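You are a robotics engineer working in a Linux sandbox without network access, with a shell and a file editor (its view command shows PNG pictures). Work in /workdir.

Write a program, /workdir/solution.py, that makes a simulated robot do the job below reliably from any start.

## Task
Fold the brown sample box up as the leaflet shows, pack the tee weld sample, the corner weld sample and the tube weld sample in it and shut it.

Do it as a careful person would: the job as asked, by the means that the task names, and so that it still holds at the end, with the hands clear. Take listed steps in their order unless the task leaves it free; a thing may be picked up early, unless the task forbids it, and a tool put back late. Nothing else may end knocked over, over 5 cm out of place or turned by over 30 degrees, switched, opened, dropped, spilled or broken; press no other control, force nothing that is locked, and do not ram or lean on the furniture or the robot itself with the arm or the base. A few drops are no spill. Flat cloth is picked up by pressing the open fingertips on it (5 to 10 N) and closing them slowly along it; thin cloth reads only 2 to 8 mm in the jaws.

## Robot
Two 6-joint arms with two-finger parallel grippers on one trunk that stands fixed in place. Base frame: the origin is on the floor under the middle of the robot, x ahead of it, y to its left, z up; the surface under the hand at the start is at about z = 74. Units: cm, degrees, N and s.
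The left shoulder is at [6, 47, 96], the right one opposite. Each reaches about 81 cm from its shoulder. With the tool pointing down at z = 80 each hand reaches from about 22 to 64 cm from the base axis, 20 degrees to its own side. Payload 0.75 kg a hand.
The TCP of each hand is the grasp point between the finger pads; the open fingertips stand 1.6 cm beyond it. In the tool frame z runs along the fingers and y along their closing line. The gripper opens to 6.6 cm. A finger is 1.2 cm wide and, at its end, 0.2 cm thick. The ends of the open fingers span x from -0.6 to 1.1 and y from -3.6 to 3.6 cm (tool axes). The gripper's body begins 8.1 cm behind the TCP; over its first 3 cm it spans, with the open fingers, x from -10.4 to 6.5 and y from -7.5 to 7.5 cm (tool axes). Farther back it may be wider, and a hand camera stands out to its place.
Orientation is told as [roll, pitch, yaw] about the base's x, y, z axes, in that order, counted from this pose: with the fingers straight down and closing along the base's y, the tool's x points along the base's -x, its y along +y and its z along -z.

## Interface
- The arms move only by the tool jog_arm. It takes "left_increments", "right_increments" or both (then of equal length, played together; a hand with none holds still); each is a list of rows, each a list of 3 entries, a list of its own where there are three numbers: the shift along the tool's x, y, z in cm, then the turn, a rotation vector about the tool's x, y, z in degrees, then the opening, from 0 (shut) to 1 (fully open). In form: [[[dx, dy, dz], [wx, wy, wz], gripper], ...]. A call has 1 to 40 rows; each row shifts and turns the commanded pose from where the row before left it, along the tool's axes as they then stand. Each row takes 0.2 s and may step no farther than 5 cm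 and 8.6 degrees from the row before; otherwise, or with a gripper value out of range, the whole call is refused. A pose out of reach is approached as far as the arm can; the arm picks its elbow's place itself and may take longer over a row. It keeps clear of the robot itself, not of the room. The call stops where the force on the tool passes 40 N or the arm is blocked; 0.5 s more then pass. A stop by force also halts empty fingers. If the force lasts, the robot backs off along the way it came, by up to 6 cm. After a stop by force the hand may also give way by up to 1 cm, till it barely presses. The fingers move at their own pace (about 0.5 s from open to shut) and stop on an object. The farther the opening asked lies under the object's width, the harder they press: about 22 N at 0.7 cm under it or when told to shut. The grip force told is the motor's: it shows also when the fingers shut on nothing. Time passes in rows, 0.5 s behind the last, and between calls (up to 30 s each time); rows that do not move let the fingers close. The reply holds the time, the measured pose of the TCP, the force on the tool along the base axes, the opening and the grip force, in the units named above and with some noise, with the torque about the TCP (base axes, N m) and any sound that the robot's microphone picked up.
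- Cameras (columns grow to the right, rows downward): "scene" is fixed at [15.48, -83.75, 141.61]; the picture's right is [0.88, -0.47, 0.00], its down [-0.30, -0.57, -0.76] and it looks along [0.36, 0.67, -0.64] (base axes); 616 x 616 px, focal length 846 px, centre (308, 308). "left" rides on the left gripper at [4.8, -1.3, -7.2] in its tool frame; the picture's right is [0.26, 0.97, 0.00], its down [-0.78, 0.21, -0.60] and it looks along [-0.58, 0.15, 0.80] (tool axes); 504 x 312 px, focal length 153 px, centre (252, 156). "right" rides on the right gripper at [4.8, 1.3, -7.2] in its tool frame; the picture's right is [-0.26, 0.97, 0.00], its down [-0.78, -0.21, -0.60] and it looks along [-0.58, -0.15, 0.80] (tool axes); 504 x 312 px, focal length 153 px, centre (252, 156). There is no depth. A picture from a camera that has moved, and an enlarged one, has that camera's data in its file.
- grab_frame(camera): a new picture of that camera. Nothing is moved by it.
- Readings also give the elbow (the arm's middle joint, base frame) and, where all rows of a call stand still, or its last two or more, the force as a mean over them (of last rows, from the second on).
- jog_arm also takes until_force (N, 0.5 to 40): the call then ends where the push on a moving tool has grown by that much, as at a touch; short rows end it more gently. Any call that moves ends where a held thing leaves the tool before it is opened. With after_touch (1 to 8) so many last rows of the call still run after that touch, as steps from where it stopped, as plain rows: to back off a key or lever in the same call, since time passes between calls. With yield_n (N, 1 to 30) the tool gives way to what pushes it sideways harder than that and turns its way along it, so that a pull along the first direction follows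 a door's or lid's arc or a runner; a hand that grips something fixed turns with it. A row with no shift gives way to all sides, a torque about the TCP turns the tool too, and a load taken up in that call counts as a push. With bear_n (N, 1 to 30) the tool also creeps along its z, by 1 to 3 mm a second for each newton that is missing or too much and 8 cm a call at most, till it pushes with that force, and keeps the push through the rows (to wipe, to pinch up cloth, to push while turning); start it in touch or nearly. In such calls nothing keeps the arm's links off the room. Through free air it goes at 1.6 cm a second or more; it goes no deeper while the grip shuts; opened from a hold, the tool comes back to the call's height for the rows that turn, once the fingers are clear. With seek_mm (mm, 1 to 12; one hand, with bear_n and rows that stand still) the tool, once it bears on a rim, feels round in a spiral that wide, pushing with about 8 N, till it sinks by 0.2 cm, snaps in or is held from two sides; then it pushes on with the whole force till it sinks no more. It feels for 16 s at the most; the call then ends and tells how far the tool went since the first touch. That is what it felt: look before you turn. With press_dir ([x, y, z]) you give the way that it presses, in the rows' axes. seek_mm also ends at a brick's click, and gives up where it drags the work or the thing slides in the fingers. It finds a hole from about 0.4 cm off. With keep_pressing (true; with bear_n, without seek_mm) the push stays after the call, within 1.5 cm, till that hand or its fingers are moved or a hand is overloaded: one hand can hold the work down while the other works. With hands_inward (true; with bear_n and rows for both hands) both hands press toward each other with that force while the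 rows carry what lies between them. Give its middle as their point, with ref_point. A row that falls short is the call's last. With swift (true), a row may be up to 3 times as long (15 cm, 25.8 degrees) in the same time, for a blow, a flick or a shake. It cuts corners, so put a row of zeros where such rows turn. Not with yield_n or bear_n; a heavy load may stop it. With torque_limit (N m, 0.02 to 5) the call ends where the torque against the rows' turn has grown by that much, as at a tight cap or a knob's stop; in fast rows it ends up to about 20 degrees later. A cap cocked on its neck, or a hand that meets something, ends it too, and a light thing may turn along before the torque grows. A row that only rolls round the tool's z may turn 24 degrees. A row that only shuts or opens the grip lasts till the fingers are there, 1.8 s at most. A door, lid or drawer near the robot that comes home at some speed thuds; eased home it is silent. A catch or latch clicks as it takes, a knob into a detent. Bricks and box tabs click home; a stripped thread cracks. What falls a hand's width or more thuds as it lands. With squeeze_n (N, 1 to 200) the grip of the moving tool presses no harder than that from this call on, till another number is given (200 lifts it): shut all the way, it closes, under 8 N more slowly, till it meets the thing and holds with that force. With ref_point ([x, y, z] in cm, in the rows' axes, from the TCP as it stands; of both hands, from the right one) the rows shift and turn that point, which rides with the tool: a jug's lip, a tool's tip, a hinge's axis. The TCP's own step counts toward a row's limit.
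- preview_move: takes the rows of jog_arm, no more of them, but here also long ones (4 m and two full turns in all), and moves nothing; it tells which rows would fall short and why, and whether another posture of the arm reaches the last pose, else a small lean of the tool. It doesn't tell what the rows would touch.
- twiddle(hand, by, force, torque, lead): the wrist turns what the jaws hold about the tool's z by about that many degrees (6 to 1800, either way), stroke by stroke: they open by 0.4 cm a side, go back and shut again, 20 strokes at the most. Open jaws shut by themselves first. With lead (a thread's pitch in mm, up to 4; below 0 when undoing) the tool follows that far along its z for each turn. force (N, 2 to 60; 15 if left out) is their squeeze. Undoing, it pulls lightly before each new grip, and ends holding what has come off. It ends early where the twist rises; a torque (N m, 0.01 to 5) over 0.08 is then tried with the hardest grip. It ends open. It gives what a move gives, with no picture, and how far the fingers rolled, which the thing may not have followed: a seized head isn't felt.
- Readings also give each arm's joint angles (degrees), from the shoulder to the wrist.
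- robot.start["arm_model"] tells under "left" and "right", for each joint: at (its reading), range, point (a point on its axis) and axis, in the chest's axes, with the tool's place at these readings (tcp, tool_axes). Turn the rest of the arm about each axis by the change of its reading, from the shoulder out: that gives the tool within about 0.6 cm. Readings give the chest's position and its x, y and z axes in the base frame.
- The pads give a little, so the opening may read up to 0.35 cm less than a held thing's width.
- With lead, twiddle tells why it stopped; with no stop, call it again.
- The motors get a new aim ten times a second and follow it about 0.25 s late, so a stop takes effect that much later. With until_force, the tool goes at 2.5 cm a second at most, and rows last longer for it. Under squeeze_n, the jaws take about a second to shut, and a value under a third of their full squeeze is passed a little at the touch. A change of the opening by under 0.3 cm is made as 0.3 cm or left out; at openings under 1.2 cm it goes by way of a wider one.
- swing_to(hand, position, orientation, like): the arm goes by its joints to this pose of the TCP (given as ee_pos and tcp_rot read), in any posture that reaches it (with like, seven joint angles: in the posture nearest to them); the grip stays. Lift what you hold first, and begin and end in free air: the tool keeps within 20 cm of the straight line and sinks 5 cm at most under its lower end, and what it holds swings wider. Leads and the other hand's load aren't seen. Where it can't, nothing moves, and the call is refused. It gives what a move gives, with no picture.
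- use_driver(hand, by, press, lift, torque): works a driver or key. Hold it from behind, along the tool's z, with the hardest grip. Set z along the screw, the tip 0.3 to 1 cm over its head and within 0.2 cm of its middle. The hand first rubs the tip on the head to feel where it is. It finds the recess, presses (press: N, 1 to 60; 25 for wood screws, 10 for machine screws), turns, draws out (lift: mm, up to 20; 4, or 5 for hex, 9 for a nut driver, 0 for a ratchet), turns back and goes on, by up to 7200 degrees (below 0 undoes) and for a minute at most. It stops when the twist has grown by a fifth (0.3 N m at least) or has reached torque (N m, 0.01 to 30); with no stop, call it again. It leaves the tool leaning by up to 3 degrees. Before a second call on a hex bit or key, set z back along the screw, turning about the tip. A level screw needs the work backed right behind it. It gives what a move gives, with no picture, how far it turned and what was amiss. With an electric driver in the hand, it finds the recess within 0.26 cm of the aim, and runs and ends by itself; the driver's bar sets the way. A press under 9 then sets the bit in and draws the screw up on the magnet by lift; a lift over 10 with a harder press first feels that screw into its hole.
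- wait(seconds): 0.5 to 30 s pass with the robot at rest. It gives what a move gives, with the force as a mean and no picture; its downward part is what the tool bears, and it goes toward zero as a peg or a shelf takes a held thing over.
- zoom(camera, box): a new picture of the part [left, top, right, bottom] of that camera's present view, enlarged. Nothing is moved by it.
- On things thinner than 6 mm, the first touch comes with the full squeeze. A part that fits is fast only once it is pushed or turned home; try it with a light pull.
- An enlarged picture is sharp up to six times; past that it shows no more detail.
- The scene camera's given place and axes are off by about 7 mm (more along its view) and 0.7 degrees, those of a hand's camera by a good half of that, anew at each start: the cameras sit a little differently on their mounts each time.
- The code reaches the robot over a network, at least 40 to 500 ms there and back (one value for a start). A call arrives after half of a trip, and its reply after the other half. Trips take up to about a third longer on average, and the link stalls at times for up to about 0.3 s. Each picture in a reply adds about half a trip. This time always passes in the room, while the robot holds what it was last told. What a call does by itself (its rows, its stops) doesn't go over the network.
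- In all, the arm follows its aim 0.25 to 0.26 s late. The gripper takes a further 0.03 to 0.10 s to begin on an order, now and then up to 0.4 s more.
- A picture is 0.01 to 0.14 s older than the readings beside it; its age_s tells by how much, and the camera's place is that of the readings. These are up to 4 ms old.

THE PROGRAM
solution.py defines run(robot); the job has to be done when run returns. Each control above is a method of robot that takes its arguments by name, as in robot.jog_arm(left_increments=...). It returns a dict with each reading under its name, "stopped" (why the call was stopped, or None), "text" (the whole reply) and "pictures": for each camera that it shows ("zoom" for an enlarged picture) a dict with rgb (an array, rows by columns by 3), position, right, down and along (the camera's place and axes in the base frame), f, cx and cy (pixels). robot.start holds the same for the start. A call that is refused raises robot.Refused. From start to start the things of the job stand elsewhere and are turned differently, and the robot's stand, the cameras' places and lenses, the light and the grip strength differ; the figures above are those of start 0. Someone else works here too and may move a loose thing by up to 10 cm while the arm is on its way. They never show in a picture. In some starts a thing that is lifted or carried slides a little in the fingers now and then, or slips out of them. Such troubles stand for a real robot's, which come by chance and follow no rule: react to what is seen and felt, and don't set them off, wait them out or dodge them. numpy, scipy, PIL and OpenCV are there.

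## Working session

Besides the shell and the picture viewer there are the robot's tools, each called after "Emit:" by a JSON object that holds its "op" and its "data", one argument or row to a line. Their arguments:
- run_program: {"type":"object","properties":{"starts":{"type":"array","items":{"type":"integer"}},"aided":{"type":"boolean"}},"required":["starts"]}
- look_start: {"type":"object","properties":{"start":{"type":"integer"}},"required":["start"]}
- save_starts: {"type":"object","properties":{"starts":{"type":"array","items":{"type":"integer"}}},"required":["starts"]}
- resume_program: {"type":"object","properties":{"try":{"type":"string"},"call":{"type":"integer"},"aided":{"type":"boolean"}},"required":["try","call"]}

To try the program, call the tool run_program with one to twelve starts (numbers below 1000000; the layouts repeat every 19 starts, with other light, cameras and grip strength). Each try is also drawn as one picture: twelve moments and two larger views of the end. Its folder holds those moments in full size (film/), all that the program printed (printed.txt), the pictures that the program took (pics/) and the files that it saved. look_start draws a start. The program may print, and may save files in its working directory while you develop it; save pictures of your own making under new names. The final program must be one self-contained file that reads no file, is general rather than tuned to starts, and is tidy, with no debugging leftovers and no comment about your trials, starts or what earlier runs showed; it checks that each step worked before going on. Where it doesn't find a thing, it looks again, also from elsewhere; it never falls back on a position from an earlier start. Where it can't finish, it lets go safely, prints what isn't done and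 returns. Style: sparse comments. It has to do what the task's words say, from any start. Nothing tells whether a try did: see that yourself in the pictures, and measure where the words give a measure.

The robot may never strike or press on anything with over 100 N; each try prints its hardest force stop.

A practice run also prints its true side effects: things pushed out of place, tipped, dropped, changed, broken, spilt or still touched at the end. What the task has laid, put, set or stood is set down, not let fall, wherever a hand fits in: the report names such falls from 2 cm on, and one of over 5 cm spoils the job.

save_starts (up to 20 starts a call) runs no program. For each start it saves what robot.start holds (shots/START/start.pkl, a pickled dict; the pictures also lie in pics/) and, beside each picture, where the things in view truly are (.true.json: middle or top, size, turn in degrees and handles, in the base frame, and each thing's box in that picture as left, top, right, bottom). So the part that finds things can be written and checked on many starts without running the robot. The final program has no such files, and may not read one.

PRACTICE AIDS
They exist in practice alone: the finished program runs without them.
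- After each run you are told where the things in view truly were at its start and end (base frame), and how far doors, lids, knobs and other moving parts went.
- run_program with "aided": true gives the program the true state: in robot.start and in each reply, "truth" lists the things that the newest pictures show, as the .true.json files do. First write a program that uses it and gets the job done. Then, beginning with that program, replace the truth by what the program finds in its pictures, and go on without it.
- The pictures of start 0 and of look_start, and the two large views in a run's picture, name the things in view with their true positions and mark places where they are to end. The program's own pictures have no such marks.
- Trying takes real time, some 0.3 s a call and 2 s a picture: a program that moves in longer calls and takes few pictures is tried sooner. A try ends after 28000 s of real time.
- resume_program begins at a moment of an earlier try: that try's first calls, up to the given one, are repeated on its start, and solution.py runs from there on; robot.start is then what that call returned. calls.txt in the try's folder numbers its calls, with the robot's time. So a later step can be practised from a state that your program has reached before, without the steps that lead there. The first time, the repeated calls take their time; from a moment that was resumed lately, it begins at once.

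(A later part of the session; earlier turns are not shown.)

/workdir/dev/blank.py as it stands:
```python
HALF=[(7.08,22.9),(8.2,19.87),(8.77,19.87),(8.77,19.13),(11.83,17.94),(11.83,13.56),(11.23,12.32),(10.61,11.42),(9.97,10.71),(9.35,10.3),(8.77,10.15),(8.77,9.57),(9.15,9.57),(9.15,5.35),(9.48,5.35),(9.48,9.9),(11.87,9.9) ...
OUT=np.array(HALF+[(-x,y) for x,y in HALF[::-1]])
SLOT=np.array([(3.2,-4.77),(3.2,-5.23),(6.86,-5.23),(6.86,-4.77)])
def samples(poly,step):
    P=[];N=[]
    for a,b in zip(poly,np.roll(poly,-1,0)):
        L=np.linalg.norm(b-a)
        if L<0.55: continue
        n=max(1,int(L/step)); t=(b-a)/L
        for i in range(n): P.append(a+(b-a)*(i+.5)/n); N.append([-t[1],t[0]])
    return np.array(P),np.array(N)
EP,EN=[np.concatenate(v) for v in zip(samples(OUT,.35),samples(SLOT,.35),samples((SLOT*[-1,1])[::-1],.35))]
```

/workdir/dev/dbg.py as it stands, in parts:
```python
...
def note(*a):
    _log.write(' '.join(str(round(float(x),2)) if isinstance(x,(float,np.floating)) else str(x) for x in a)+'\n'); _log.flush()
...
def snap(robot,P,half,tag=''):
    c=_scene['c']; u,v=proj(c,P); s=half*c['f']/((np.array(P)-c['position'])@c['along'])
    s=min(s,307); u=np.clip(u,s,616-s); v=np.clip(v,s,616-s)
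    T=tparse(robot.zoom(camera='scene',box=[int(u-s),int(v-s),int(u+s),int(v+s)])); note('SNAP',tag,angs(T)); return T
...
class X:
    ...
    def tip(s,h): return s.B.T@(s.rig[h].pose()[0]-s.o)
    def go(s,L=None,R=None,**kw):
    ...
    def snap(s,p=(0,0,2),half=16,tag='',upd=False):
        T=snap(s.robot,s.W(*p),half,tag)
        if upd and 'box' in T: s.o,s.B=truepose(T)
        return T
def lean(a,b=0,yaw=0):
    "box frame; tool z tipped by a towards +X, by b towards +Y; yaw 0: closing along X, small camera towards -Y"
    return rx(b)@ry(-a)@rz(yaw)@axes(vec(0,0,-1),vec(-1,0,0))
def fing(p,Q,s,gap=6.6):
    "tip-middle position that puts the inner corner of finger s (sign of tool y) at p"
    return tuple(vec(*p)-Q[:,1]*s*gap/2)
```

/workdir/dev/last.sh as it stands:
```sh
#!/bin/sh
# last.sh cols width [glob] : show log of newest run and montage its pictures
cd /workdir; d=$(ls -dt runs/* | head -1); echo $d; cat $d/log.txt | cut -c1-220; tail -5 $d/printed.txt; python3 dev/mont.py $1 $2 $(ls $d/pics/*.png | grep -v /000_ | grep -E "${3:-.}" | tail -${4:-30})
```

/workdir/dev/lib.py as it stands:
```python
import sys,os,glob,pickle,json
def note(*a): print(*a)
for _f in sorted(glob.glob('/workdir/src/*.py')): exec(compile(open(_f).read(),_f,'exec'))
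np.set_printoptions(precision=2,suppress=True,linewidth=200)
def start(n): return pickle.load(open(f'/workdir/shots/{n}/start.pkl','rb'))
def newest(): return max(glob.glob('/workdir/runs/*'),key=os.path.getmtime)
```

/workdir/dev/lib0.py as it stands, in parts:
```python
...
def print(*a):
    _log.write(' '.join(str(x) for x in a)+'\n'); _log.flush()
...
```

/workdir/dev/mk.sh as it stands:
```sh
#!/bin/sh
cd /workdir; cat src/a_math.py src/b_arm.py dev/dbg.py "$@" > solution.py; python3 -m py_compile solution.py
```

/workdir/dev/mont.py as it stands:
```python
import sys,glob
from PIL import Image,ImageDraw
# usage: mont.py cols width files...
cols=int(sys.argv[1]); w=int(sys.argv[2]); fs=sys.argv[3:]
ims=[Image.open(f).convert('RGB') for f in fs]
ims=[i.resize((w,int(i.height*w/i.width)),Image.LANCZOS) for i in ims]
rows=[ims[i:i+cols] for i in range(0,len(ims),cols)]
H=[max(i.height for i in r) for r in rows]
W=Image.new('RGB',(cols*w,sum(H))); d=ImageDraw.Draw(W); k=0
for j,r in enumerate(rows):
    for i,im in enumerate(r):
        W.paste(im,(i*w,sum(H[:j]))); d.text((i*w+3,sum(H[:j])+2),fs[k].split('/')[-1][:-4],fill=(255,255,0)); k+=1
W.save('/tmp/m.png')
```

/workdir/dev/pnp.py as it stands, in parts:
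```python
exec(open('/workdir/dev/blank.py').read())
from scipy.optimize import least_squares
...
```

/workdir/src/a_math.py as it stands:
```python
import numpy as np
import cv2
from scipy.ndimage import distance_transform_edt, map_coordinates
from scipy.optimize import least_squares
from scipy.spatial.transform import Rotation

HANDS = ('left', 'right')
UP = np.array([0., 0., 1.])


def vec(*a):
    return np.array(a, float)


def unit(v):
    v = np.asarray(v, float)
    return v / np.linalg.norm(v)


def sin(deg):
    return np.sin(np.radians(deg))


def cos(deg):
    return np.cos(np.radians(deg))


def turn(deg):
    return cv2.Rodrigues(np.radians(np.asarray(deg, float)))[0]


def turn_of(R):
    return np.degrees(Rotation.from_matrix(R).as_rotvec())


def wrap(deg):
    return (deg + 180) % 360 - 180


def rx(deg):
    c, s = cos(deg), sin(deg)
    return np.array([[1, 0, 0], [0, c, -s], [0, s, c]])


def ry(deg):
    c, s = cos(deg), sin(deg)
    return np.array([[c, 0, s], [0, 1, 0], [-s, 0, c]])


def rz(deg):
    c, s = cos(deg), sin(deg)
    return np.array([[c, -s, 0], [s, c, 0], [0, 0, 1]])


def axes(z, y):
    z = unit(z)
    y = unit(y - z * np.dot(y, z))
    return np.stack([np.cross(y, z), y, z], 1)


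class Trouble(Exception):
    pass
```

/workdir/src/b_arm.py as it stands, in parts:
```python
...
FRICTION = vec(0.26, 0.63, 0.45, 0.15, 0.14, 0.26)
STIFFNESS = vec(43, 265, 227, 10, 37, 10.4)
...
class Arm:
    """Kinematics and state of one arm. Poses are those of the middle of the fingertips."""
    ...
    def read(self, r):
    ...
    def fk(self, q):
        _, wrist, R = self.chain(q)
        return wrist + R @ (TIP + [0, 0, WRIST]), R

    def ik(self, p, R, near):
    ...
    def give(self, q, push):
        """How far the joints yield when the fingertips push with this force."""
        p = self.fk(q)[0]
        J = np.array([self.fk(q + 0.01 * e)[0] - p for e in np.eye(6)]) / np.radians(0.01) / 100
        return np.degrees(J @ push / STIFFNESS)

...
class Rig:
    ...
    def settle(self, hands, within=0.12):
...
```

```bash
cd /workdir && dev/last.sh 6 250 . 12
```

```text
runs/018_start16
   l [ 0.78 -0.06  5.92] want [1. 0. 6.] F [-6.56 -7.7   2.6 ] g 0.0 lag [ 0.19  0.65 -0.46 -0.62 -0.37  0.71] r [11.96  0.15  7.91] want [12. -0.  8.] F [-1.42  0.94  3.4 ] g 6.61 lag [-0.06  0.4   0.76  0.31 -0.34  0.0
   l [ 0.99 -0.12  1.81] want [1. 0. 2.] F [-6.4  -6.48  4.8 ] g 0.0 lag [-0.09  0.54 -0.47 -0.33 -0.08  0.29]
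   l [ 1.11 -0.04  0.34] want [1.  0.  0.3] F [-5.2  -7.24  6.5 ] g 0.0 lag [ 0.34  0.59 -0.3  -0.17 -0.25  0.34]
   l [ 1.12 -0.02  0.29] want [1.  0.  0.3] F [ 4.83  4.38 10.1 ] g 0.0 lag [ 0.55  1.31  1.04  1.64  0.02 -0.01]
   l [ 0.96 -0.06  0.28] want [1.  0.  0.3] F [ 6.88  3.21 14.5 ] g 0.0 lag [ 0.66  2.18  1.42  2.38 -0.   -0.11]
SNAP start  box=[34.3, 2.7, 74.1] yaw -97.0 tilt 0
   r [10.15 -0.16  1.99] want [10.13  0.    1.96] F [0.09 0.11 3.4 ] g 6.61 lag [ 0.15  0.62  0.54  0.28 -0.44 -0.53]
   r [10.06 -0.11  0.6 ] want [10.13  0.    0.57] F [ 3.3  -1.53  6.  ] g 6.61 lag [ 0.16  0.68  0.11 -0.05 -0.09 -0.  ]
   r [9.74 0.1  0.62] want [9.78 0.   0.57] F [10.   -4.58  2.9 ] g 6.61 lag [ 0.37  0.45  0.06 -0.21 -0.43  0.5 ]
   r [9.58 0.13 0.6 ] want [9.78 0.   0.57] F [ 6.71  1.18 -2.8 ] g 6.61 lag [ 1.73 -0.92 -0.56  1.13 -1.04  0.47]
   r [9.29 0.09 0.66] want [9.78 0.   0.57] F [14.8   1.72 -1.  ] g 6.61 lag [ 2.94 -1.06 -0.93  2.17 -1.6   0.48]
SNAP push  box=[34.3, 3.1, 74.1] yaw -97.0 tilt 0
   r [9.28 0.1  0.67] want [ 9.78 -0.    0.77] F [ 1.99  8.89 -1.8 ] g 6.61 lag [ 2.97 -1.3  -0.23  1.75 -0.8   0.38]
SNAP 3  box=[34.3, 3.1, 74.1] yaw -97.0 tilt 0
   r [9.27 0.08 0.68] want [ 9.76 -0.    0.97] F [ 3.64  6.77 -5.1 ] g 6.61 lag [ 2.98 -1.44 -0.32  1.56 -0.41  0.63]
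SNAP 6  box=[34.4, 3.1, 74.1] yaw -97.0 tilt 0
   r [9.26 0.07 0.72] want [9.73 0.   1.18] F [ 5.31  6.26 -8.1 ] g 6.61 lag [ 3.   -1.59 -0.93  1.37 -0.24  0.87]
SNAP 9 rs=1 box=[34.4, 3.2, 74.1] yaw -97.0 tilt 0
   r [9.25 0.05 0.86] want [ 9.7  -0.    1.38] F [11.39  4.24 -8.1 ] g 6.61 lag [ 3.01 -1.59 -1.22  1.18 -0.16  0.98]
SNAP 12 rs=3 box=[34.3, 3.2, 74.1] yaw -98.0 tilt 0
   r [9.24 0.04 1.01] want [9.63 0.   1.64] F [10.87  3.48 -8.3 ] g 6.61 lag [ 3.   -1.66 -1.17  1.05 -0.12  1.03]
SNAP 16 rs=6 box=[34.3, 3.2, 74.1] yaw -98.0 tilt 0
   r [9.21 0.03 1.13] want [9.55 0.   1.9 ] F [10.54  2.84 -8.3 ] g 6.61 lag [ 2.99 -1.69 -1.27  0.9   0.18  1.2 ]
SNAP 20 rs=7 box=[34.3, 3.2, 74.1] yaw -98.0 tilt 0
   r [9.14 0.03 1.68] want [ 9.26 -0.    2.52] F [ 6.51  4.58 -9.5 ] g 6.61 lag [ 2.87 -1.56 -1.1   0.87 -0.18  0.67]
SNAP 30 rs=17 box=[34.3, 3.2, 74.1] yaw -98.0 tilt 0
   r [ 7.37 -2.01  2.74] want [8.64 0.   3.32] F [ 9.5  -5.54 -1.1 ] g 6.61 lag [-0.17 -0.07 -0.75  0.01  0.19  0.03]
SNAP 45 rs=1 box=[34.3, 3.2, 74.1] yaw -98.0 tilt 0
   r [10.9   0.2   8.87] want [11.  0.  9.] F [-9.74  5.01 -3.4 ] g 6.61 lag [-0.02 -1.1   0.99 -0.38 -0.02  0.08]
SNAP  rs=1 box=[34.3, 3.2, 74.1] yaw -98.0 tilt 0
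```

```bash
cd /workdir && cat > dev/t11.py <<'EOF'
exec(open('/workdir/dev/lib.py').read())
S=start(16); a=Arm('right',S); B=rz(-97); o=vec(34.3,2.7,74)
Q=ry(8)@axes(vec(0,0,-1),vec(-1,0,0))
q=a.ik(o+B@vec(9.25,0,.8),B@Q,a.q); print(q)
for F in ((-8,0,0),(0,0,3),(0,3,0)): print(F,a.give(q,B@vec(*F)))
q2=a.ik(o+B@vec(9.25,0,1.8),B@Q,q); print('up',q2-q)
p=a.fk(q)[0]; J=np.array([a.fk(q+.01*e)[0]-p for e in np.eye(6)])/np.radians(.01)/100@B
print('C mm/N',1000*J.T@np.diag(1/STIFFNESS)@J)
for lag in ([2.94,-1.06,-.93,2.17,-1.6,.48],[3.01,-1.59,-1.22,1.18,-.16,.98],[2.99,-1.69,-1.27,.9,.18,1.2],[2.87,-1.56,-1.1,.87,-.18,.67]):
    l=np.array(lag)-FRICTION*np.sign(q2-q)*[0,1,1,0,1,0]
    A=np.degrees(J/STIFFNESS[:,None]); F=np.linalg.lstsq(A[:5],l[:5],rcond=None)[0]; print(F,l-A@F)
EOF
python3 dev/t11.py
```

```text
[54.   38.89 91.48  5.7  42.76 57.04]
(-8, 0, 0) [ 2.35 -0.32 -0.72  3.75 -2.23  0.2 ]
(0, 0, 3) [ 0.   -0.32 -0.19  0.24 -0.11  0.01]
(0, 3, 0) [-1.74 -0.07 -0.15 -2.11 -0.55  0.  ]
up [ 0.   -1.22 -0.04 -0.13  1.25  0.18]
C mm/N [[ 3.36  2.28 -0.96]
 [ 2.28  6.5   0.31]
 [-0.96  0.31  1.21]]
[-6.28 -0.24 -2.64] [ 0.96 -0.46 -0.09 -0.73 -0.13  0.33]
[-1.41 -1.91  3.88] [ 1.49 -0.54 -0.49 -1.14 -0.12  0.93]
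[-0.25 -2.26  5.18] [ 1.6  -0.55 -0.58 -1.23 -0.12  1.18]
[-1.33 -1.65  3.04] [ 1.52 -0.59 -0.42 -1.17 -0.14  0.63]
```

View /tmp/m.png

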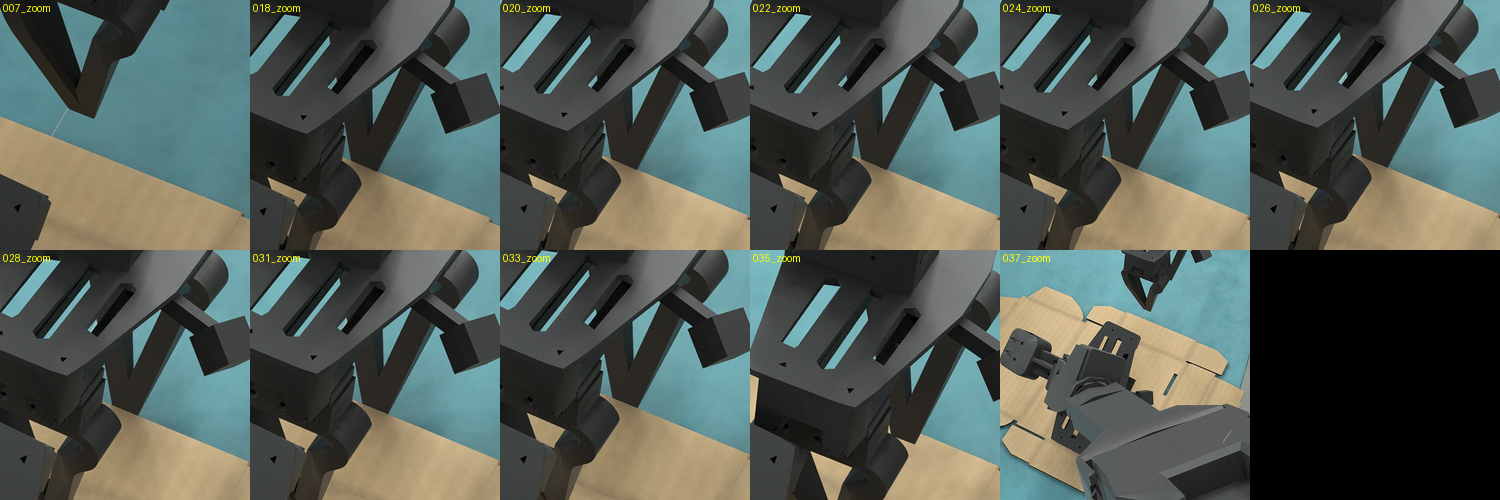

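```bash
cd /workdir && cat > dev/e8.py <<'EOF'
def run(robot):
    x=X(robot,16); x.lags=True
    x.go(L=((-3,0,6),lean(40),0),R=((12,0,8),lean(-8),1),free=True,step=3)
    x.go(L=((-3,0,2),),free=True); x.go(L=((-3,0,.3),),step=.5); x.go(L=(None,None,None,(0,0,-15)))
    beta=8
    Q=lean(-beta); F=lambda X_,z,f=(0,0,0),Q=Q: (fing((X_,0,z),Q,-1),Q,1,f)
    x.snap((12,0,1),5,'start',upd=True); h=0.2*sin(beta)
    x.go(R=[F(13.4,5),F(13.4,1.5)],free=True); x.rig.settle(['right'])
    x.go(R=F(13.4,h+.08),step=.3)
    x.go(R=F(13.05,h+.08),step=.3)
    x.go(R=F(13.05,h+.08,(-8,0,-1)),rest=2)
    e=x.tip('right')[0]+3.3*cos(beta); note('edge',e)
    x.snap((12,0,1),5,'push')
    for aa in ((0,5,10,15,20,30),(40,50,60),(70,80,90)):
        x.go(R=[F(e-3.9+3.9*cos(a),h+.08+3.9*sin(a),(-8*cos(a)-2.5*sin(a),0,-8*sin(a)+2.5*cos(a))) for a in aa],step=.3)
        T=x.snap((11,0,2),5,aa)
        if T['right side']['now']<3: break
    x.go(R=[(None,None,None,(0,0,0)),((9,0,9),)]); x.snap()
    robot.wait(seconds=20); x.snap()
EOF
dev/mk.sh dev/e8.py
```

```text
(no output)
```

Emit:
{"op": "run_program", "data": {
  "starts": [16],
  "aided": true
}}

```text
start 16: the program ran to its end; ended at 46 s after 22 calls; force stops 0; side effects: lab box is still touched; picture: runs/019_start16/film.png
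truly, at the start (base frame, cm): brown sample box middle [34.3, 2.6, 74.1], turned -97.0 degrees; tee weld sample middle [59.3, 14.1, 75.0], turned 152.0 degrees; brown sample box inside top [34.4, 2.6, 74.3], turned -97.0 degrees; corner weld sample middle [28.6, 19.8, 75.0], turned -7.0 degrees; tube weld sample middle [36.2, -28.5, 75.0], turned 78.0 degrees; brown sample box right side middle [33.0, -8.4, 74.1], turned to 0.0 degrees (shut 90.0, open 0.0); brown sample box right back ear middle [40.5, -9.3, 74.1], turned to 0.0 degrees (shut 90.0, open 0.0); brown sample box right front ear middle [25.3, -7.5, 74.1], turned to -0.0 degrees (shut 90.0, open 0.0); brown sample box right lid wing middle [48.0, -9.2, 74.1], turned to 0.0 degrees (shut 90.0, open 0.0); brown sample box back wall middle [41.8, 1.7, 74.1], turned to -0.0 degrees (shut 90.0, open 0.0); brown sample box front wall middle [26.7, 3.5, 74.1], turned to -0.0 degrees (shut 90.0, open 0.0); brown sample box wall top middle [24.4, 3.7, 74.1], turned to -0.0 degrees (shut 90.0, open 0.0); brown sample box inner wall middle [22.2, 4.0, 74.1], turned to -0.0 degrees (shut 90.0, open 0.0); brown sample box lid middle [48.9, 0.9, 74.1], turned to -0.0 degrees (shut 90.0, open 0.0); brown sample box left front ear middle [27.8, 14.5, 74.1], turned to -0.0 degrees (shut 90.0, open 0.0); brown sample box left side middle [35.5, 13.6, 74.1], turned to 0.0 degrees (shut 90.0, open 0.0)
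truly, at the end (base frame, cm): brown sample box middle [34.4, 3.3, 74.1], turned -97.0 degrees; tee weld sample middle [59.3, 14.1, 75.0], turned 152.0 degrees; brown sample box inside top [34.5, 3.3, 74.3], turned -97.0 degrees; corner weld sample middle [28.6, 19.8, 75.0], turned -7.0 degrees; tube weld sample middle [36.2, -28.5, 75.0], turned 78.0 degrees; brown sample box left side middle [35.8, 14.3, 74.2], turned to 0.1 degrees (shut 90.0, open 0.0); brown sample box back wall middle [41.9, 2.3, 74.2], turned to 0.2 degrees (shut 90.0, open 0.0); brown sample box right side middle [33.0, -7.1, 75.6], turned to 46.2 degrees (shut 90.0, open 0.0); brown sample box front wall middle [26.8, 4.3, 74.2], turned to 0.1 degrees (shut 90.0, open 0.0); brown sample box left back ear middle [43.3, 13.3, 74.2], turned to 0.1 degrees (shut 90.0, open 0.0); brown sample box left front ear middle [28.1, 15.3, 74.2], turned to 0.2 degrees (shut 90.0, open 0.0); brown sample box wall top middle [24.5, 4.6, 74.2], turned to -0.0 degrees (shut 90.0, open 0.0); brown sample box right back ear middle [40.5, -8.1, 75.5], turned to 0.1 degrees (shut 90.0, open 0.0); brown sample box right front ear middle [25.4, -6.1, 75.6], turned to 0.2 degrees (shut 90.0, open 0.0); brown sample box inner wall middle [22.3, 4.9, 74.2], turned to -0.0 degrees (shut 90.0, open 0.0); brown sample box lid middle [49.0, 1.4, 74.2], turned to -0.1 degrees (shut 90.0, open 0.0)
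truly, parts that move: brown sample box right side turns from 90 (shut) to 0 (open) degrees: 0 at the start, 0 to 92.6 on the way, 46.2 at the end; brown sample box right back ear turns from 90 (shut) to 0 (open) degrees: 0 at the start, 0 to 0.1 on the way, 0.1 at the end; brown sample box right front ear turns from 90 (shut) to 0 (open) degrees: -0 at the start, -0 to 0.2 on the way, 0.2 at the end; brown sample box right lid wing turns from 90 (shut) to 0 (open) degrees: 0 at the start, 0 to 0 on the way, -0 at the end; brown sample box back wall turns from 90 (shut) to 0 (open) degrees: -0 at the start, -0 to 0.3 on the way, 0.2 at the end; brown sample box front wall turns from 90 (shut) to 0 (open) degrees: -0 at the start, -0 to 0.1 on the way, 0.1 at the end; brown sample box wall top turns from 90 (shut) to 0 (open) degrees: -0 at the start, -0 to -0 on the way, -0 at the end; brown sample box inner wall turns from 90 (shut) to 0 (open) degrees: -0 at the start, -0 to -0 on the way, -0 at the end
```

```bash
cd /workdir && dev/last.sh 4 350 . 12
```

```text
runs/019_start16
   l [-3.23  0.09  6.14] want [-3.  0.  6.] F [-4.99 -6.52  3.2 ] g 0.0 lag [ 0.11  0.77 -0.33 -0.99 -0.4   1.05] r [11.99  0.09  7.81] want [12. -0.  8.] F [-1.35  1.25  3.6 ] g 6.61 lag [-0.06  0.33  0.75  0.25 -0.38 -
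   l [-2.94 -0.11  1.78] want [-3.  0.  2.] F [-5.57 -5.78  5.1 ] g 0.0 lag [ 0.    0.5  -0.38 -0.3   0.06  0.49]
   l [-2.78  0.04  0.33] want [-3.   0.   0.3] F [-4.32 -7.04  7.3 ] g 0.0 lag [ 0.33  0.36  0.12 -0.5  -0.53  0.65]
   l [-2.95 -0.01  0.28] want [-3.   0.   0.3] F [ 8.08  4.15 16.2 ] g 0.0 lag [ 0.93  2.54  1.87  2.72 -0.7   0.09]
SNAP start  box=[34.3, 2.6, 74.1] yaw -97.0 tilt 0
   r [10.18 -0.11  1.95] want [10.13  0.    1.96] F [ 1.35 -0.35  3.5 ] g 6.61 lag [ 0.2   0.56  0.61  0.26 -0.53 -0.48]
   r [9.77 0.26 0.81] want [10.13  0.    0.57] F [-0.11  0.09  2.7 ] g 6.61 lag [-0.08  0.81 -0.05  0.17  0.61 -0.29]
   r [9.82 0.05 0.67] want [9.78 0.   0.57] F [10.48 -5.33  3.2 ] g 6.61 lag [ 0.36  0.99 -0.98 -0.21  0.78  0.75]
   r [ 9.22 -0.04  0.7 ] want [9.78 0.   0.57] F [12.12  4.03  1.  ] g 6.61 lag [ 2.77 -0.71 -1.34  1.97 -0.88  0.45]
edge 12.49
SNAP push  box=[34.3, 3.1, 74.1] yaw -97.0 tilt 0
   r [ 9.03 -0.04  1.53] want [8.7  0.   2.52] F [16.66  2.14 -8.6 ] g 6.61 lag [ 3.5  -1.66 -1.71  1.47 -1.01  0.89]
SNAP (0, 5, 10, 15, 20, 30) rs=14 box=[34.3, 3.2, 74.1] yaw -97.0 tilt 0
   r [ 8.34 -0.04  2.79] want [7.27 0.   3.94] F [28.33 -5.57  7.2 ] g 6.61 lag [ 3.06  0.47 -2.11  1.1  -0.89  0.51]
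SNAP (40, 50, 60) rs=36 box=[34.4, 3.3, 74.1] yaw -97.0 tilt 0
   r [ 5.05 -0.09  4.61] want [ 5.32 -0.    4.47] F [10.92 -3.87 12.  ] g 6.61 lag [ 0.73  1.76 -0.48 -0.19  0.66  0.5 ]
SNAP (70, 80, 90) rs=93 box=[34.4, 3.3, 74.1] yaw -97.0 tilt 0
   r [9.02 0.1  8.65] want [9. 0. 9.] F [-11.21   4.64  -3.7 ] g 6.61 lag [-0.18 -0.94  0.22  0.19  0.8  -0.02]
SNAP  rs=46 box=[34.4, 3.3, 74.1] yaw -97.0 tilt 0
SNAP  rs=46 box=[34.4, 3.3, 74.1] yaw -97.0 tilt 0
```

```bash
cd /workdir && python3 - <<'EOF'
s=open('/workdir/dev/e8.py').read()
s=s[:s.index("    x.go(R=[(None,None,None,(0,0,0))")]
s=s.replace("x.lags=True","x.lags=False").replace("for aa in ((0,5,10,15,20,30),(40,50,60),(70,80,90)):","for aa in ((0,5,10,15,20,30,40,50,60,70,80,85),):")
s+='''    x.go(R=[(None,None,None,(0,0,0)),((9,0,8),None,0)]); x.snap(upd=False)
    hx=e-3.9
    Q=lean(-20)
    def P(a,r=3): return ((hx+r*cos(a)+.4*sin(a),0,.15+r*sin(a)-.4*cos(a)),Q,0)
    x.go(R=[((15,0,6),Q,0),((14,0,1.5),),P(25)])
    for a,t in ((75,0),(90,0),(90,0),(90,20),(105,0),(120,0),(135,0),(135,20),(150,0),(170,0)):
        x.go(R=[P(b) for b in np.arange(max(a-60,25),a+1,5)],step=.5,rest=2)
        if t: robot.wait(seconds=t)
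        x.snap((9,0,2),6,f'push {a} {t}')
        x.go(R=[P(b) for b in np.arange(a,max(a-75,20),-5)],step=.5); x.snap((9,0,2),6,'back')
    robot.wait(seconds=25); x.snap()
'''
open('/workdir/dev/e11.py','w').write(s)
EOF
dev/mk.sh dev/e11.py
```

```text
(no output)
```

Emit:
{"op": "run_program", "data": {
  "starts": [16],
  "aided": true
}}

```text
start 16: the program ran to its end; ended at 168 s after 59 calls; force stops 0; side effects: lab box is still touched; lab box right side is still touched; picture: runs/020_start16/film.png
truly, at the start (base frame, cm): brown sample box middle [34.3, 2.6, 74.1], turned -97.0 degrees; tee weld sample middle [59.3, 14.1, 75.0], turned 152.0 degrees; brown sample box inside top [34.4, 2.6, 74.3], turned -97.0 degrees; corner weld sample middle [28.6, 19.8, 75.0], turned -7.0 degrees; tube weld sample middle [36.2, -28.5, 75.0], turned 78.0 degrees; brown sample box right side middle [33.0, -8.4, 74.1], turned to 0.0 degrees (shut 90.0, open 0.0); brown sample box right back ear middle [40.5, -9.3, 74.1], turned to 0.0 degrees (shut 90.0, open 0.0); brown sample box right front ear middle [25.3, -7.5, 74.1], turned to -0.0 degrees (shut 90.0, open 0.0); brown sample box right lid wing middle [48.0, -9.2, 74.1], turned to 0.0 degrees (shut 90.0, open 0.0); brown sample box back wall middle [41.8, 1.7, 74.1], turned to -0.0 degrees (shut 90.0, open 0.0); brown sample box front wall middle [26.7, 3.5, 74.1], turned to -0.0 degrees (shut 90.0, open 0.0); brown sample box wall top middle [24.4, 3.7, 74.1], turned to -0.0 degrees (shut 90.0, open 0.0); brown sample box inner wall middle [22.2, 4.0, 74.1], turned to -0.0 degrees (shut 90.0, open 0.0); brown sample box lid middle [48.9, 0.9, 74.1], turned to -0.0 degrees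 (shut 90.0, open 0.0); brown sample box left front ear middle [27.8, 14.5, 74.1], turned to -0.0 degrees (shut 90.0, open 0.0); brown sample box left side middle [35.5, 13.6, 74.1], turned to 0.0 degrees (shut 90.0, open 0.0)
truly, at the end (base frame, cm): brown sample box middle [34.4, 3.3, 74.1], turned -97.0 degrees; tee weld sample middle [59.3, 14.1, 75.0], turned 152.0 degrees; brown sample box inside top [34.5, 3.3, 74.3], turned -97.0 degrees; corner weld sample middle [28.6, 19.8, 75.0], turned -7.0 degrees; tube weld sample middle [36.2, -28.5, 75.0], turned 78.0 degrees; brown sample box right side middle [33.2, -5.8, 76.1], turned to 88.1 degrees (shut 90.0, open 0.0); brown sample box right back ear middle [40.3, -7.8, 76.0], turned to -27.0 degrees (shut 90.0, open 0.0); brown sample box left side middle [35.8, 14.3, 74.2], turned to 0.2 degrees (shut 90.0, open 0.0); brown sample box back wall middle [41.9, 2.3, 74.1], turned to 0.2 degrees (shut 90.0, open 0.0); brown sample box right front ear middle [25.6, -6.0, 76.1], turned to -27.0 degrees (shut 90.0, open 0.0); brown sample box front wall middle [26.8, 4.3, 74.2], turned to 0.1 degrees (shut 90.0, open 0.0); brown sample box left back ear middle [43.3, 13.3, 74.2], turned to 0.2 degrees (shut 90.0, open 0.0); brown sample box left front ear middle [28.1, 15.3, 74.2], turned to 0.1 degrees (shut 90.0, open 0.0); brown sample box wall top middle [24.5, 4.6, 74.2], turned to -0.1 degrees (shut 90.0, open 0.0); brown sample box inner wall middle [22.3, 4.9, 74.2], turned to -0.1 degrees (shut 90.0, open 0.0); brown sample box lid middle [49.0, 1.4, 74.2], turned to -0.1 degrees (shut 90.0, open 0.0)
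truly, parts that move: brown sample box right side turns from 90 (shut) to 0 (open) degrees: 0 at the start, 0 to 150.3 on the way, 88.1 at the end; brown sample box right back ear turns from 90 (shut) to 0 (open) degrees: 0 at the start, -39.8 to 0.1 on the way, -27 at the end; brown sample box right front ear turns from 90 (shut) to 0 (open) degrees: -0 at the start, -39.9 to 0.1 on the way, -27 at the end; brown sample box right lid wing turns from 90 (shut) to 0 (open) degrees: 0 at the start, 0 to 0 on the way, 0 at the end; brown sample box back wall turns from 90 (shut) to 0 (open) degrees: -0 at the start, -0 to 0.3 on the way, 0.2 at the end; brown sample box front wall turns from 90 (shut) to 0 (open) degrees: -0 at the start, -0 to 0.1 on the way, 0.1 at the end; brown sample box wall top turns from 90 (shut) to 0 (open) degrees: -0 at the start, -0.1 to -0 on the way, -0.1 at the end; brown sample box inner wall turns from 90 (shut) to 0 (open) degrees: -0 at the start, -0.1 to -0 on the way, -0.1 at the end
```

```bash
cd /workdir && dev/last.sh 6 250 . 12 | tail -46
```

```text
   r [ 5.47 -0.19  4.58] want [5.9  0.   4.45] F [10.58 -3.48 12.3 ] g 6.61
SNAP (0, 5, 10, 15, 20, 30, 40, 50, 60, 70, 80, 85) rs=90 box=[34.3, 3.2, 74.1] yaw -98.0 tilt 0
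   r [ 9.18 -0.01  7.78] want [ 9. -0.  8.] F [-10.53   5.6   -4.5 ] g 0.0
SNAP  rs=45 box=[34.3, 3.2, 74.1] yaw -98.0 tilt 0
   r [11.79 -0.14  1.06] want [11.72  0.    1.06] F [ 9.29 -5.34  4.4 ] g 0.0
   r [10.41  0.    2.62] want [ 9.99 -0.    2.94] F [ 9.63 -4.8   2.3 ] g 0.0
SNAP push 75 0 rs=69 box=[34.3, 3.2, 74.1] yaw -98.0 tilt 0
   r [12.33 -0.    0.83] want [11.72  0.    1.06] F [2.94 0.65 7.8 ] g 0.0
SNAP back rs=29 box=[34.3, 3.2, 74.1] yaw -98.0 tilt 0
   r [9.58 0.04 2.95] want [ 9.23 -0.    3.15] F [10.98 -5.14  3.7 ] g 0.0
SNAP push 90 0 rs=82 box=[34.3, 3.2, 74.1] yaw -98.0 tilt 0
   r [12.27  0.02  0.92] want [11.72  0.    1.06] F [ 2.75 -0.28  7.5 ] g 0.0
SNAP back rs=30 box=[34.3, 3.2, 74.1] yaw -98.0 tilt 0
   r [9.66 0.05 2.97] want [ 9.23 -0.    3.15] F [11.78 -5.05  3.8 ] g 0.0
SNAP push 90 0 rs=80 box=[34.3, 3.2, 74.1] yaw -98.0 tilt 0
   r [12.34  0.05  0.83] want [11.72  0.    1.06] F [ 3.35 -0.21  7.3 ] g 0.0
SNAP back rs=28 box=[34.3, 3.2, 74.1] yaw -97.0 tilt 0
   r [9.54 0.05 3.09] want [ 9.23 -0.    3.15] F [10.99 -4.34  3.7 ] g 0.0
SNAP push 90 20 rs=85 box=[34.3, 3.3, 74.1] yaw -97.0 tilt 0
   r [12.32  0.04  0.93] want [11.72  0.    1.06] F [ 3.74 -0.16  7.9 ] g 0.0
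SNAP back rs=28 box=[34.3, 3.3, 74.1] yaw -97.0 tilt 0
   r [8.92 0.08 3.04] want [8.44 0.   3.15] F [11.24 -5.62  4.4 ] g 0.0
SNAP push 105 0 rs=91 box=[34.3, 3.3, 74.1] yaw -97.0 tilt 0
   r [11.68 -0.05  1.33] want [11.52  0.    1.54] F [-3.03  0.95  3.2 ] g 0.0
SNAP back rs=49 box=[34.3, 3.3, 74.1] yaw -97.0 tilt 0
   r [8.25 0.15 2.67] want [7.68 0.   2.95] F [13.   -5.21  5.  ] g 0.0
SNAP push 120 0 rs=105 box=[34.3, 3.3, 74.1] yaw -97.0 tilt 0
   r [11.12 -0.01  2.04] want [11.07  0.    2.19] F [-4.45  1.89  0.4 ] g 0.0
SNAP back rs=56 box=[34.3, 3.3, 74.1] yaw -97.0 tilt 0
   r [7.36 0.1  2.43] want [ 6.99 -0.    2.55] F [12.01 -5.32  4.6 ] g 0.0
SNAP push 135 0 rs=125 box=[34.3, 3.3, 74.1] yaw -97.0 tilt 0
   r [10.58 -0.12  2.55] want [10.46 -0.    2.7 ] F [-9.16  5.06 -4.8 ] g 0.0
SNAP back rs=65 box=[34.3, 3.3, 74.1] yaw -97.0 tilt 0
   r [7.39 0.14 2.39] want [ 6.99 -0.    2.55] F [11.53 -5.48  5.1 ] g 0.0
SNAP push 135 20 rs=129 box=[34.3, 3.3, 74.1] yaw -97.0 tilt 0
   r [10.49 -0.03  2.62] want [10.46 -0.    2.7 ] F [-8.07  5.19 -5.1 ] g 0.0
SNAP back rs=76 box=[34.3, 3.3, 74.1] yaw -97.0 tilt 0
   r [6.84 0.1  2.1 ] want [ 6.43 -0.    2.  ] F [13.43 -6.26  9.2 ] g 0.0
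SNAP push 150 0 rs=138 rfe=-7 rbe=-7 box=[34.3, 3.3, 74.1] yaw -97.0 tilt 0
   r [10.03 -0.12  2.78] want [ 9.75 -0.    3.03] F [-7.75  5.02 -5.4 ] g 0.0
SNAP back rs=79 rfe=-1 rbe=-1 box=[34.3, 3.3, 74.1] yaw -97.0 tilt 0
   r [6.52 0.1  1.59] want [5.95 0.   1.06] F [20.86 -7.8  19.2 ] g 0.0
SNAP push 170 0 rs=150 rfe=-40 rbe=-40 box=[34.3, 3.3, 74.1] yaw -97.0 tilt 0
   r [ 8.93 -0.06  2.83] want [8.7  0.   3.17] F [-9.83  5.58 -5.4 ] g 0.0
SNAP back rs=90 rfe=-27 rbe=-27 box=[34.4, 3.3, 74.1] yaw -97.0 tilt 0
SNAP  rs=88 rfe=-27 rbe=-27 box=[34.4, 3.3, 74.1] yaw -97.0 tilt 0
```

```bash
cd /workdir && python3 - <<'EOF'
s=open('/workdir/dev/e11.py').read()
s=s[:s.index("    x.go(R=[((15,0,6)")]
s+='''    def back(): x.go(R=((hx+4.6,0,2.6),Q,0),step=.5)
    x.go(R=[((15,0,6),Q,0),((14,0,2),)])
    for a,t,n in ((98,0,1),(98,0,4),(98,1,1),(98,3,1),(130,0,1),(130,3,1)):
        for i in range(n):
            x.go(R=[P(b) for b in np.arange(55,a+1,5)]+[P(a)],step=.5,rest=2)
            for k in range(t): robot.wait(seconds=30)
            if i==n-1: x.snap((9,0,2),6,f'push {a} {t} {n}')
            x.go(R=[P(b) for b in np.arange(a,60,-10)]+[((hx+4.6,0,2.6),Q,0)],step=.5)
        x.snap((9,0,2),6,'back')
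    robot.wait(seconds=30); x.snap()
    x.go(R=[((14,8,8),Q,0),((hx+3,8.5,2.6),)]); x.snap()
    for a in (45,90,120):
        E=lambda b:((hx+1-3*sin(b)+.4*cos(b),5.32+3*cos(b)+.6*sin(b),2.6+.5*sin(b)),Q,0)
        x.go(R=[E(b) for b in np.arange(0,a+1,15)],step=.5,rest=2); x.snap((9,5,2),8,f'ear {a}')
        x.go(R=[E(b) for b in np.arange(a,-1,-15)],step=.8); x.snap((9,5,2),8,'back')
'''
open('/workdir/dev/e11.py','w').write(s)
EOF
dev/mk.sh dev/e11.py
```

```text
(no output)
```

Emit:
{"op": "run_program", "data": {
  "starts": [16],
  "aided": true
}}

```text
start 16: the program ran to its end; ended at 365 s after 68 calls; force stops 0; side effects: lab box is still touched; picture: runs/021_start16/film.png
truly, at the start (base frame, cm): brown sample box middle [34.3, 2.6, 74.1], turned -97.0 degrees; tee weld sample middle [59.3, 14.1, 75.0], turned 152.0 degrees; brown sample box inside top [34.4, 2.6, 74.3], turned -97.0 degrees; corner weld sample middle [28.6, 19.8, 75.0], turned -7.0 degrees; tube weld sample middle [36.2, -28.5, 75.0], turned 78.0 degrees; brown sample box right side middle [33.0, -8.4, 74.1], turned to 0.0 degrees (shut 90.0, open 0.0); brown sample box right back ear middle [40.5, -9.3, 74.1], turned to 0.0 degrees (shut 90.0, open 0.0); brown sample box right front ear middle [25.3, -7.5, 74.1], turned to -0.0 degrees (shut 90.0, open 0.0); brown sample box right lid wing middle [48.0, -9.2, 74.1], turned to 0.0 degrees (shut 90.0, open 0.0); brown sample box back wall middle [41.8, 1.7, 74.1], turned to -0.0 degrees (shut 90.0, open 0.0); brown sample box front wall middle [26.7, 3.5, 74.1], turned to -0.0 degrees (shut 90.0, open 0.0); brown sample box wall top middle [24.4, 3.7, 74.1], turned to -0.0 degrees (shut 90.0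, open 0.0); brown sample box inner wall middle [22.2, 4.0, 74.1], turned to -0.0 degrees (shut 90.0, open 0.0); brown sample box lid middle [48.9, 0.9, 74.1], turned to -0.0 degrees (shut 90.0, open 0.0); brown sample box left front ear middle [27.8, 14.5, 74.1], turned to -0.0 degrees (shut 90.0, open 0.0); brown sample box left side middle [35.5, 13.6, 74.1], turned to 0.0 degrees (shut 90.0, open 0.0)
truly, at the end (base frame, cm): brown sample box middle [34.3, 3.3, 74.1], turned -97.0 degrees; tee weld sample middle [59.3, 14.1, 75.0], turned 152.0 degrees; brown sample box inside top [34.5, 3.3, 74.3], turned -97.0 degrees; corner weld sample middle [28.6, 19.8, 75.0], turned -7.0 degrees; tube weld sample middle [36.2, -28.5, 75.0], turned 78.0 degrees; brown sample box right back ear middle [39.2, -5.1, 76.7], turned to 74.3 degrees (shut 90.0, open 0.0); brown sample box right lid wing middle [47.9, -8.6, 74.2], turned to -0.0 degrees (shut 90.0, open 0.0); brown sample box left side middle [35.8, 14.4, 74.2], turned to 0.2 degrees (shut 90.0, open 0.0); brown sample box back wall middle [41.9, 2.4, 74.1], turned to 0.1 degrees (shut 90.0, open 0.0); brown sample box right side middle [33.1, -6.4, 76.0], turned to 71.5 degrees (shut 90.0, open 0.0); brown sample box front wall middle [26.8, 4.3, 74.2], turned to 0.1 degrees (shut 90.0, open 0.0); brown sample box left back ear middle [43.3, 13.4, 74.2], turned to 0.4 degrees (shut 90.0, open 0.0); brown sample box left front ear middle [28.1, 15.3, 74.2], turned to 0.1 degrees (shut 90.0, open 0.0); brown sample box wall top middle [24.5, 4.6, 74.2], turned to -0.1 degrees (shut 90.0, open 0.0); brown sample box inner wall middle [22.3, 4.9, 74.2], turned to -0.0 degrees (shut 90.0, open 0.0); brown sample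 box lid middle [48.9, 1.4, 74.2], turned to -0.1 degrees (shut 90.0, open 0.0)
truly, parts that move: brown sample box right side turns from 90 (shut) to 0 (open) degrees: 0 at the start, 0 to 122.6 on the way, 71.5 at the end; brown sample box right back ear turns from 90 (shut) to 0 (open) degrees: 0 at the start, 0 to 142.3 on the way, 74.3 at the end; brown sample box right front ear turns from 90 (shut) to 0 (open) degrees: -0 at the start, -0 to 0.1 on the way, 0 at the end; brown sample box right lid wing turns from 90 (shut) to 0 (open) degrees: 0 at the start, 0 to 0 on the way, -0 at the end; brown sample box back wall turns from 90 (shut) to 0 (open) degrees: -0 at the start, -0 to 0.2 on the way, 0.1 at the end; brown sample box front wall turns from 90 (shut) to 0 (open) degrees: -0 at the start, -0 to 0.1 on the way, 0.1 at the end; brown sample box wall top turns from 90 (shut) to 0 (open) degrees: -0 at the start, -0.1 to -0 on the way, -0.1 at the end; brown sample box inner wall turns from 90 (shut) to 0 (open) degrees: -0 at the start, -0 to -0 on the way, -0 at the end
```

```bash
cd /workdir && dev/last.sh 4 350 . 8 | grep SNAP
```

```text
SNAP start  box=[34.2, 2.8, 74.1] yaw -97.0 tilt 0
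SNAP push  box=[34.2, 3.1, 74.1] yaw -97.0 tilt 0
SNAP (0, 5, 10, 15, 20, 30, 40, 50, 60, 70, 80, 85) rs=90 box=[34.3, 3.3, 74.1] yaw -98.0 tilt 0
SNAP  rs=45 box=[34.3, 3.3, 74.1] yaw -98.0 tilt 0
SNAP push 98 0 1 rs=88 box=[34.3, 3.3, 74.1] yaw -98.0 tilt 0
SNAP back rs=48 box=[34.3, 3.3, 74.1] yaw -98.0 tilt 0
SNAP push 98 0 4 rs=85 box=[34.3, 3.3, 74.1] yaw -97.0 tilt 0
SNAP back rs=50 box=[34.3, 3.3, 74.1] yaw -97.0 tilt 0
SNAP push 98 1 1 rs=89 box=[34.3, 3.3, 74.1] yaw -97.0 tilt 0
SNAP back rs=51 box=[34.3, 3.3, 74.1] yaw -97.0 tilt 0
SNAP push 98 3 1 rs=89 box=[34.3, 3.3, 74.1] yaw -97.0 tilt 0
SNAP back rs=51 box=[34.3, 3.3, 74.1] yaw -97.0 tilt 0
SNAP push 130 0 1 rs=112 box=[34.3, 3.3, 74.1] yaw -97.0 tilt 0
SNAP back rs=60 box=[34.3, 3.3, 74.1] yaw -97.0 tilt 0
SNAP push 130 3 1 rs=123 box=[34.3, 3.3, 74.1] yaw -97.0 tilt 0
SNAP back rs=73 box=[34.3, 3.3, 74.1] yaw -97.0 tilt 0
SNAP  rs=73 box=[34.3, 3.3, 74.1] yaw -97.0 tilt 0
SNAP  rs=73 box=[34.3, 3.3, 74.1] yaw -97.0 tilt 0
SNAP ear 45 rs=89 rbe=12 box=[34.3, 3.3, 74.1] yaw -97.0 tilt 0
SNAP back rs=73 rbe=1 box=[34.3, 3.3, 74.1] yaw -97.0 tilt 0
SNAP ear 90 rs=90 rbe=66 box=[34.3, 3.3, 74.1] yaw -97.0 tilt 0
SNAP back rs=73 rbe=32 box=[34.3, 3.3, 74.1] yaw -97.0 tilt 0
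SNAP ear 120 rs=76 rbe=142 box=[34.3, 3.3, 74.1] yaw -97.0 tilt 0
SNAP back rs=72 rbe=74 box=[34.3, 3.3, 74.1] yaw -97.0 tilt 0
```

View /tmp/m.png

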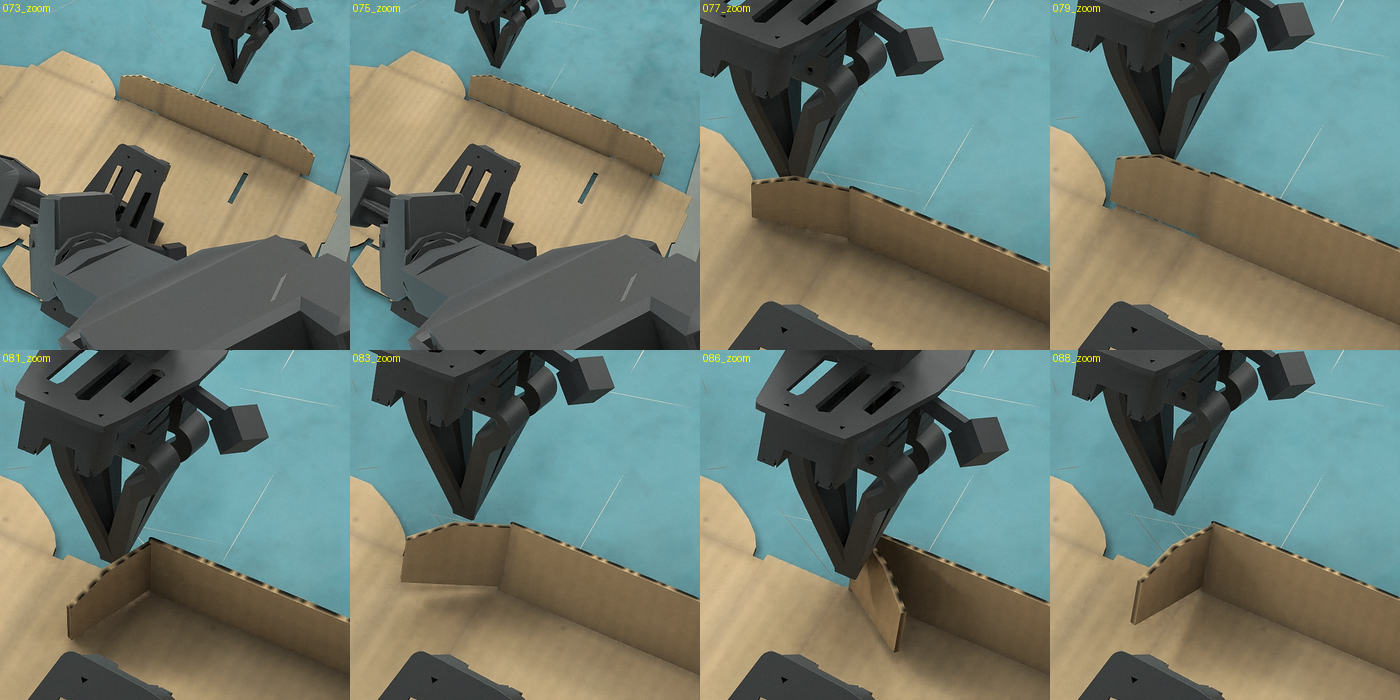

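```bash
cd /workdir
ls -ld --time-style=full-iso runs/01[7-9]* runs/02* | cut -c30-; ls -l --time-style=full-iso solution.py; ls -l --time-style=full-iso runs/021_start16/pics | sed -n '2p;8p;20p;40p;$p'; head -5 runs/021_start16/calls.txt | cut -c1-200
```

```text
 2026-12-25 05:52:56.870518553 +0000 runs/017_start16
 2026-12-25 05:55:31.074511628 +0000 runs/018_start16
 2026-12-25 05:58:30.646503564 +0000 runs/019_start16
 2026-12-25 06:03:01.442491403 +0000 runs/020_start16
 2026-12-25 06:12:22.422466210 +0000 runs/021_start16
-rw-r--r-- 1 agent agent 15138 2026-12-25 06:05:14.754485416 +0000 solution.py
-rw-r--r-- 1 agent agent    194 1970-01-01 00:00:00.000000000 +0000 000_left.json
-rw-r--r-- 1 agent agent    198 1970-01-01 00:00:00.000000000 +0000 006_zoom.json
-rw-r--r-- 1 agent agent    196 1970-01-01 00:00:00.000000000 +0000 035_zoom.json
-rw-r--r-- 1 agent agent    197 1970-01-01 00:00:00.000000000 +0000 073_zoom.json
-rw-r--r-- 1 agent agent 488420 1970-01-01 00:00:00.000000000 +0000 088_zoom.png
1 2.6 s jog_arm
2 3.8 s jog_arm
3 5.2 s jog_arm
4 6.8 s jog_arm
5 6.9 s zoom
```

```bash
cd /workdir && cat > dev/top.py <<'EOF'
exec(open('/workdir/dev/lib.py').read()); exec(open('/workdir/dev/blank.py').read())
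def proj(c,P):
    d=np.asarray(P,float)-c['position']; z=d@c['along']
    return np.stack([c['cx']+c['f']*(d@c['right'])/z, c['cy']+c['f']*(d@c['down'])/z],-1),z
ims=[];s=3
for n in range(19):
    S=start(n); xs=np.arange(100,5,-1/s); ys=np.arange(60,-60,-1/s); P=np.stack([*np.meshgrid(xs,ys,indexing='ij'),np.full((len(xs),len(ys)),74.)],-1)
    im=np.zeros(P.shape[:2]+(3,),np.uint8)
    for k in ('right','left','scene'):
        c=S['pictures'][k]; uv,z=proj(c,P); w=cv2.remap(c['rgb'],uv[...,0].astype('f4'),uv[...,1].astype('f4'),1); m=(z>0)&(w.max(-1)>(75 if k=='scene' else 50)); im[m]=w[m]
    px=lambda p:(int((60-p[1])*s),int((100-p[0])*s))
    cv2.polylines(im,[np.array([px(vec(36,0)+rz(-45)[:2,:2]@p) for p in OUT])],True,(255,0,0),1)
    cv2.putText(im,str(n),(3,18),0,.7,(255,255,0),2); ims.append(im)
ims.append(ims[0]*0)
cv2.imwrite('/tmp/m.png',np.vstack([np.hstack(ims[i:i+5]) for i in range(0,20,5)])[...,::-1])
EOF
python3 dev/top.py
```

```text
(no output)
```

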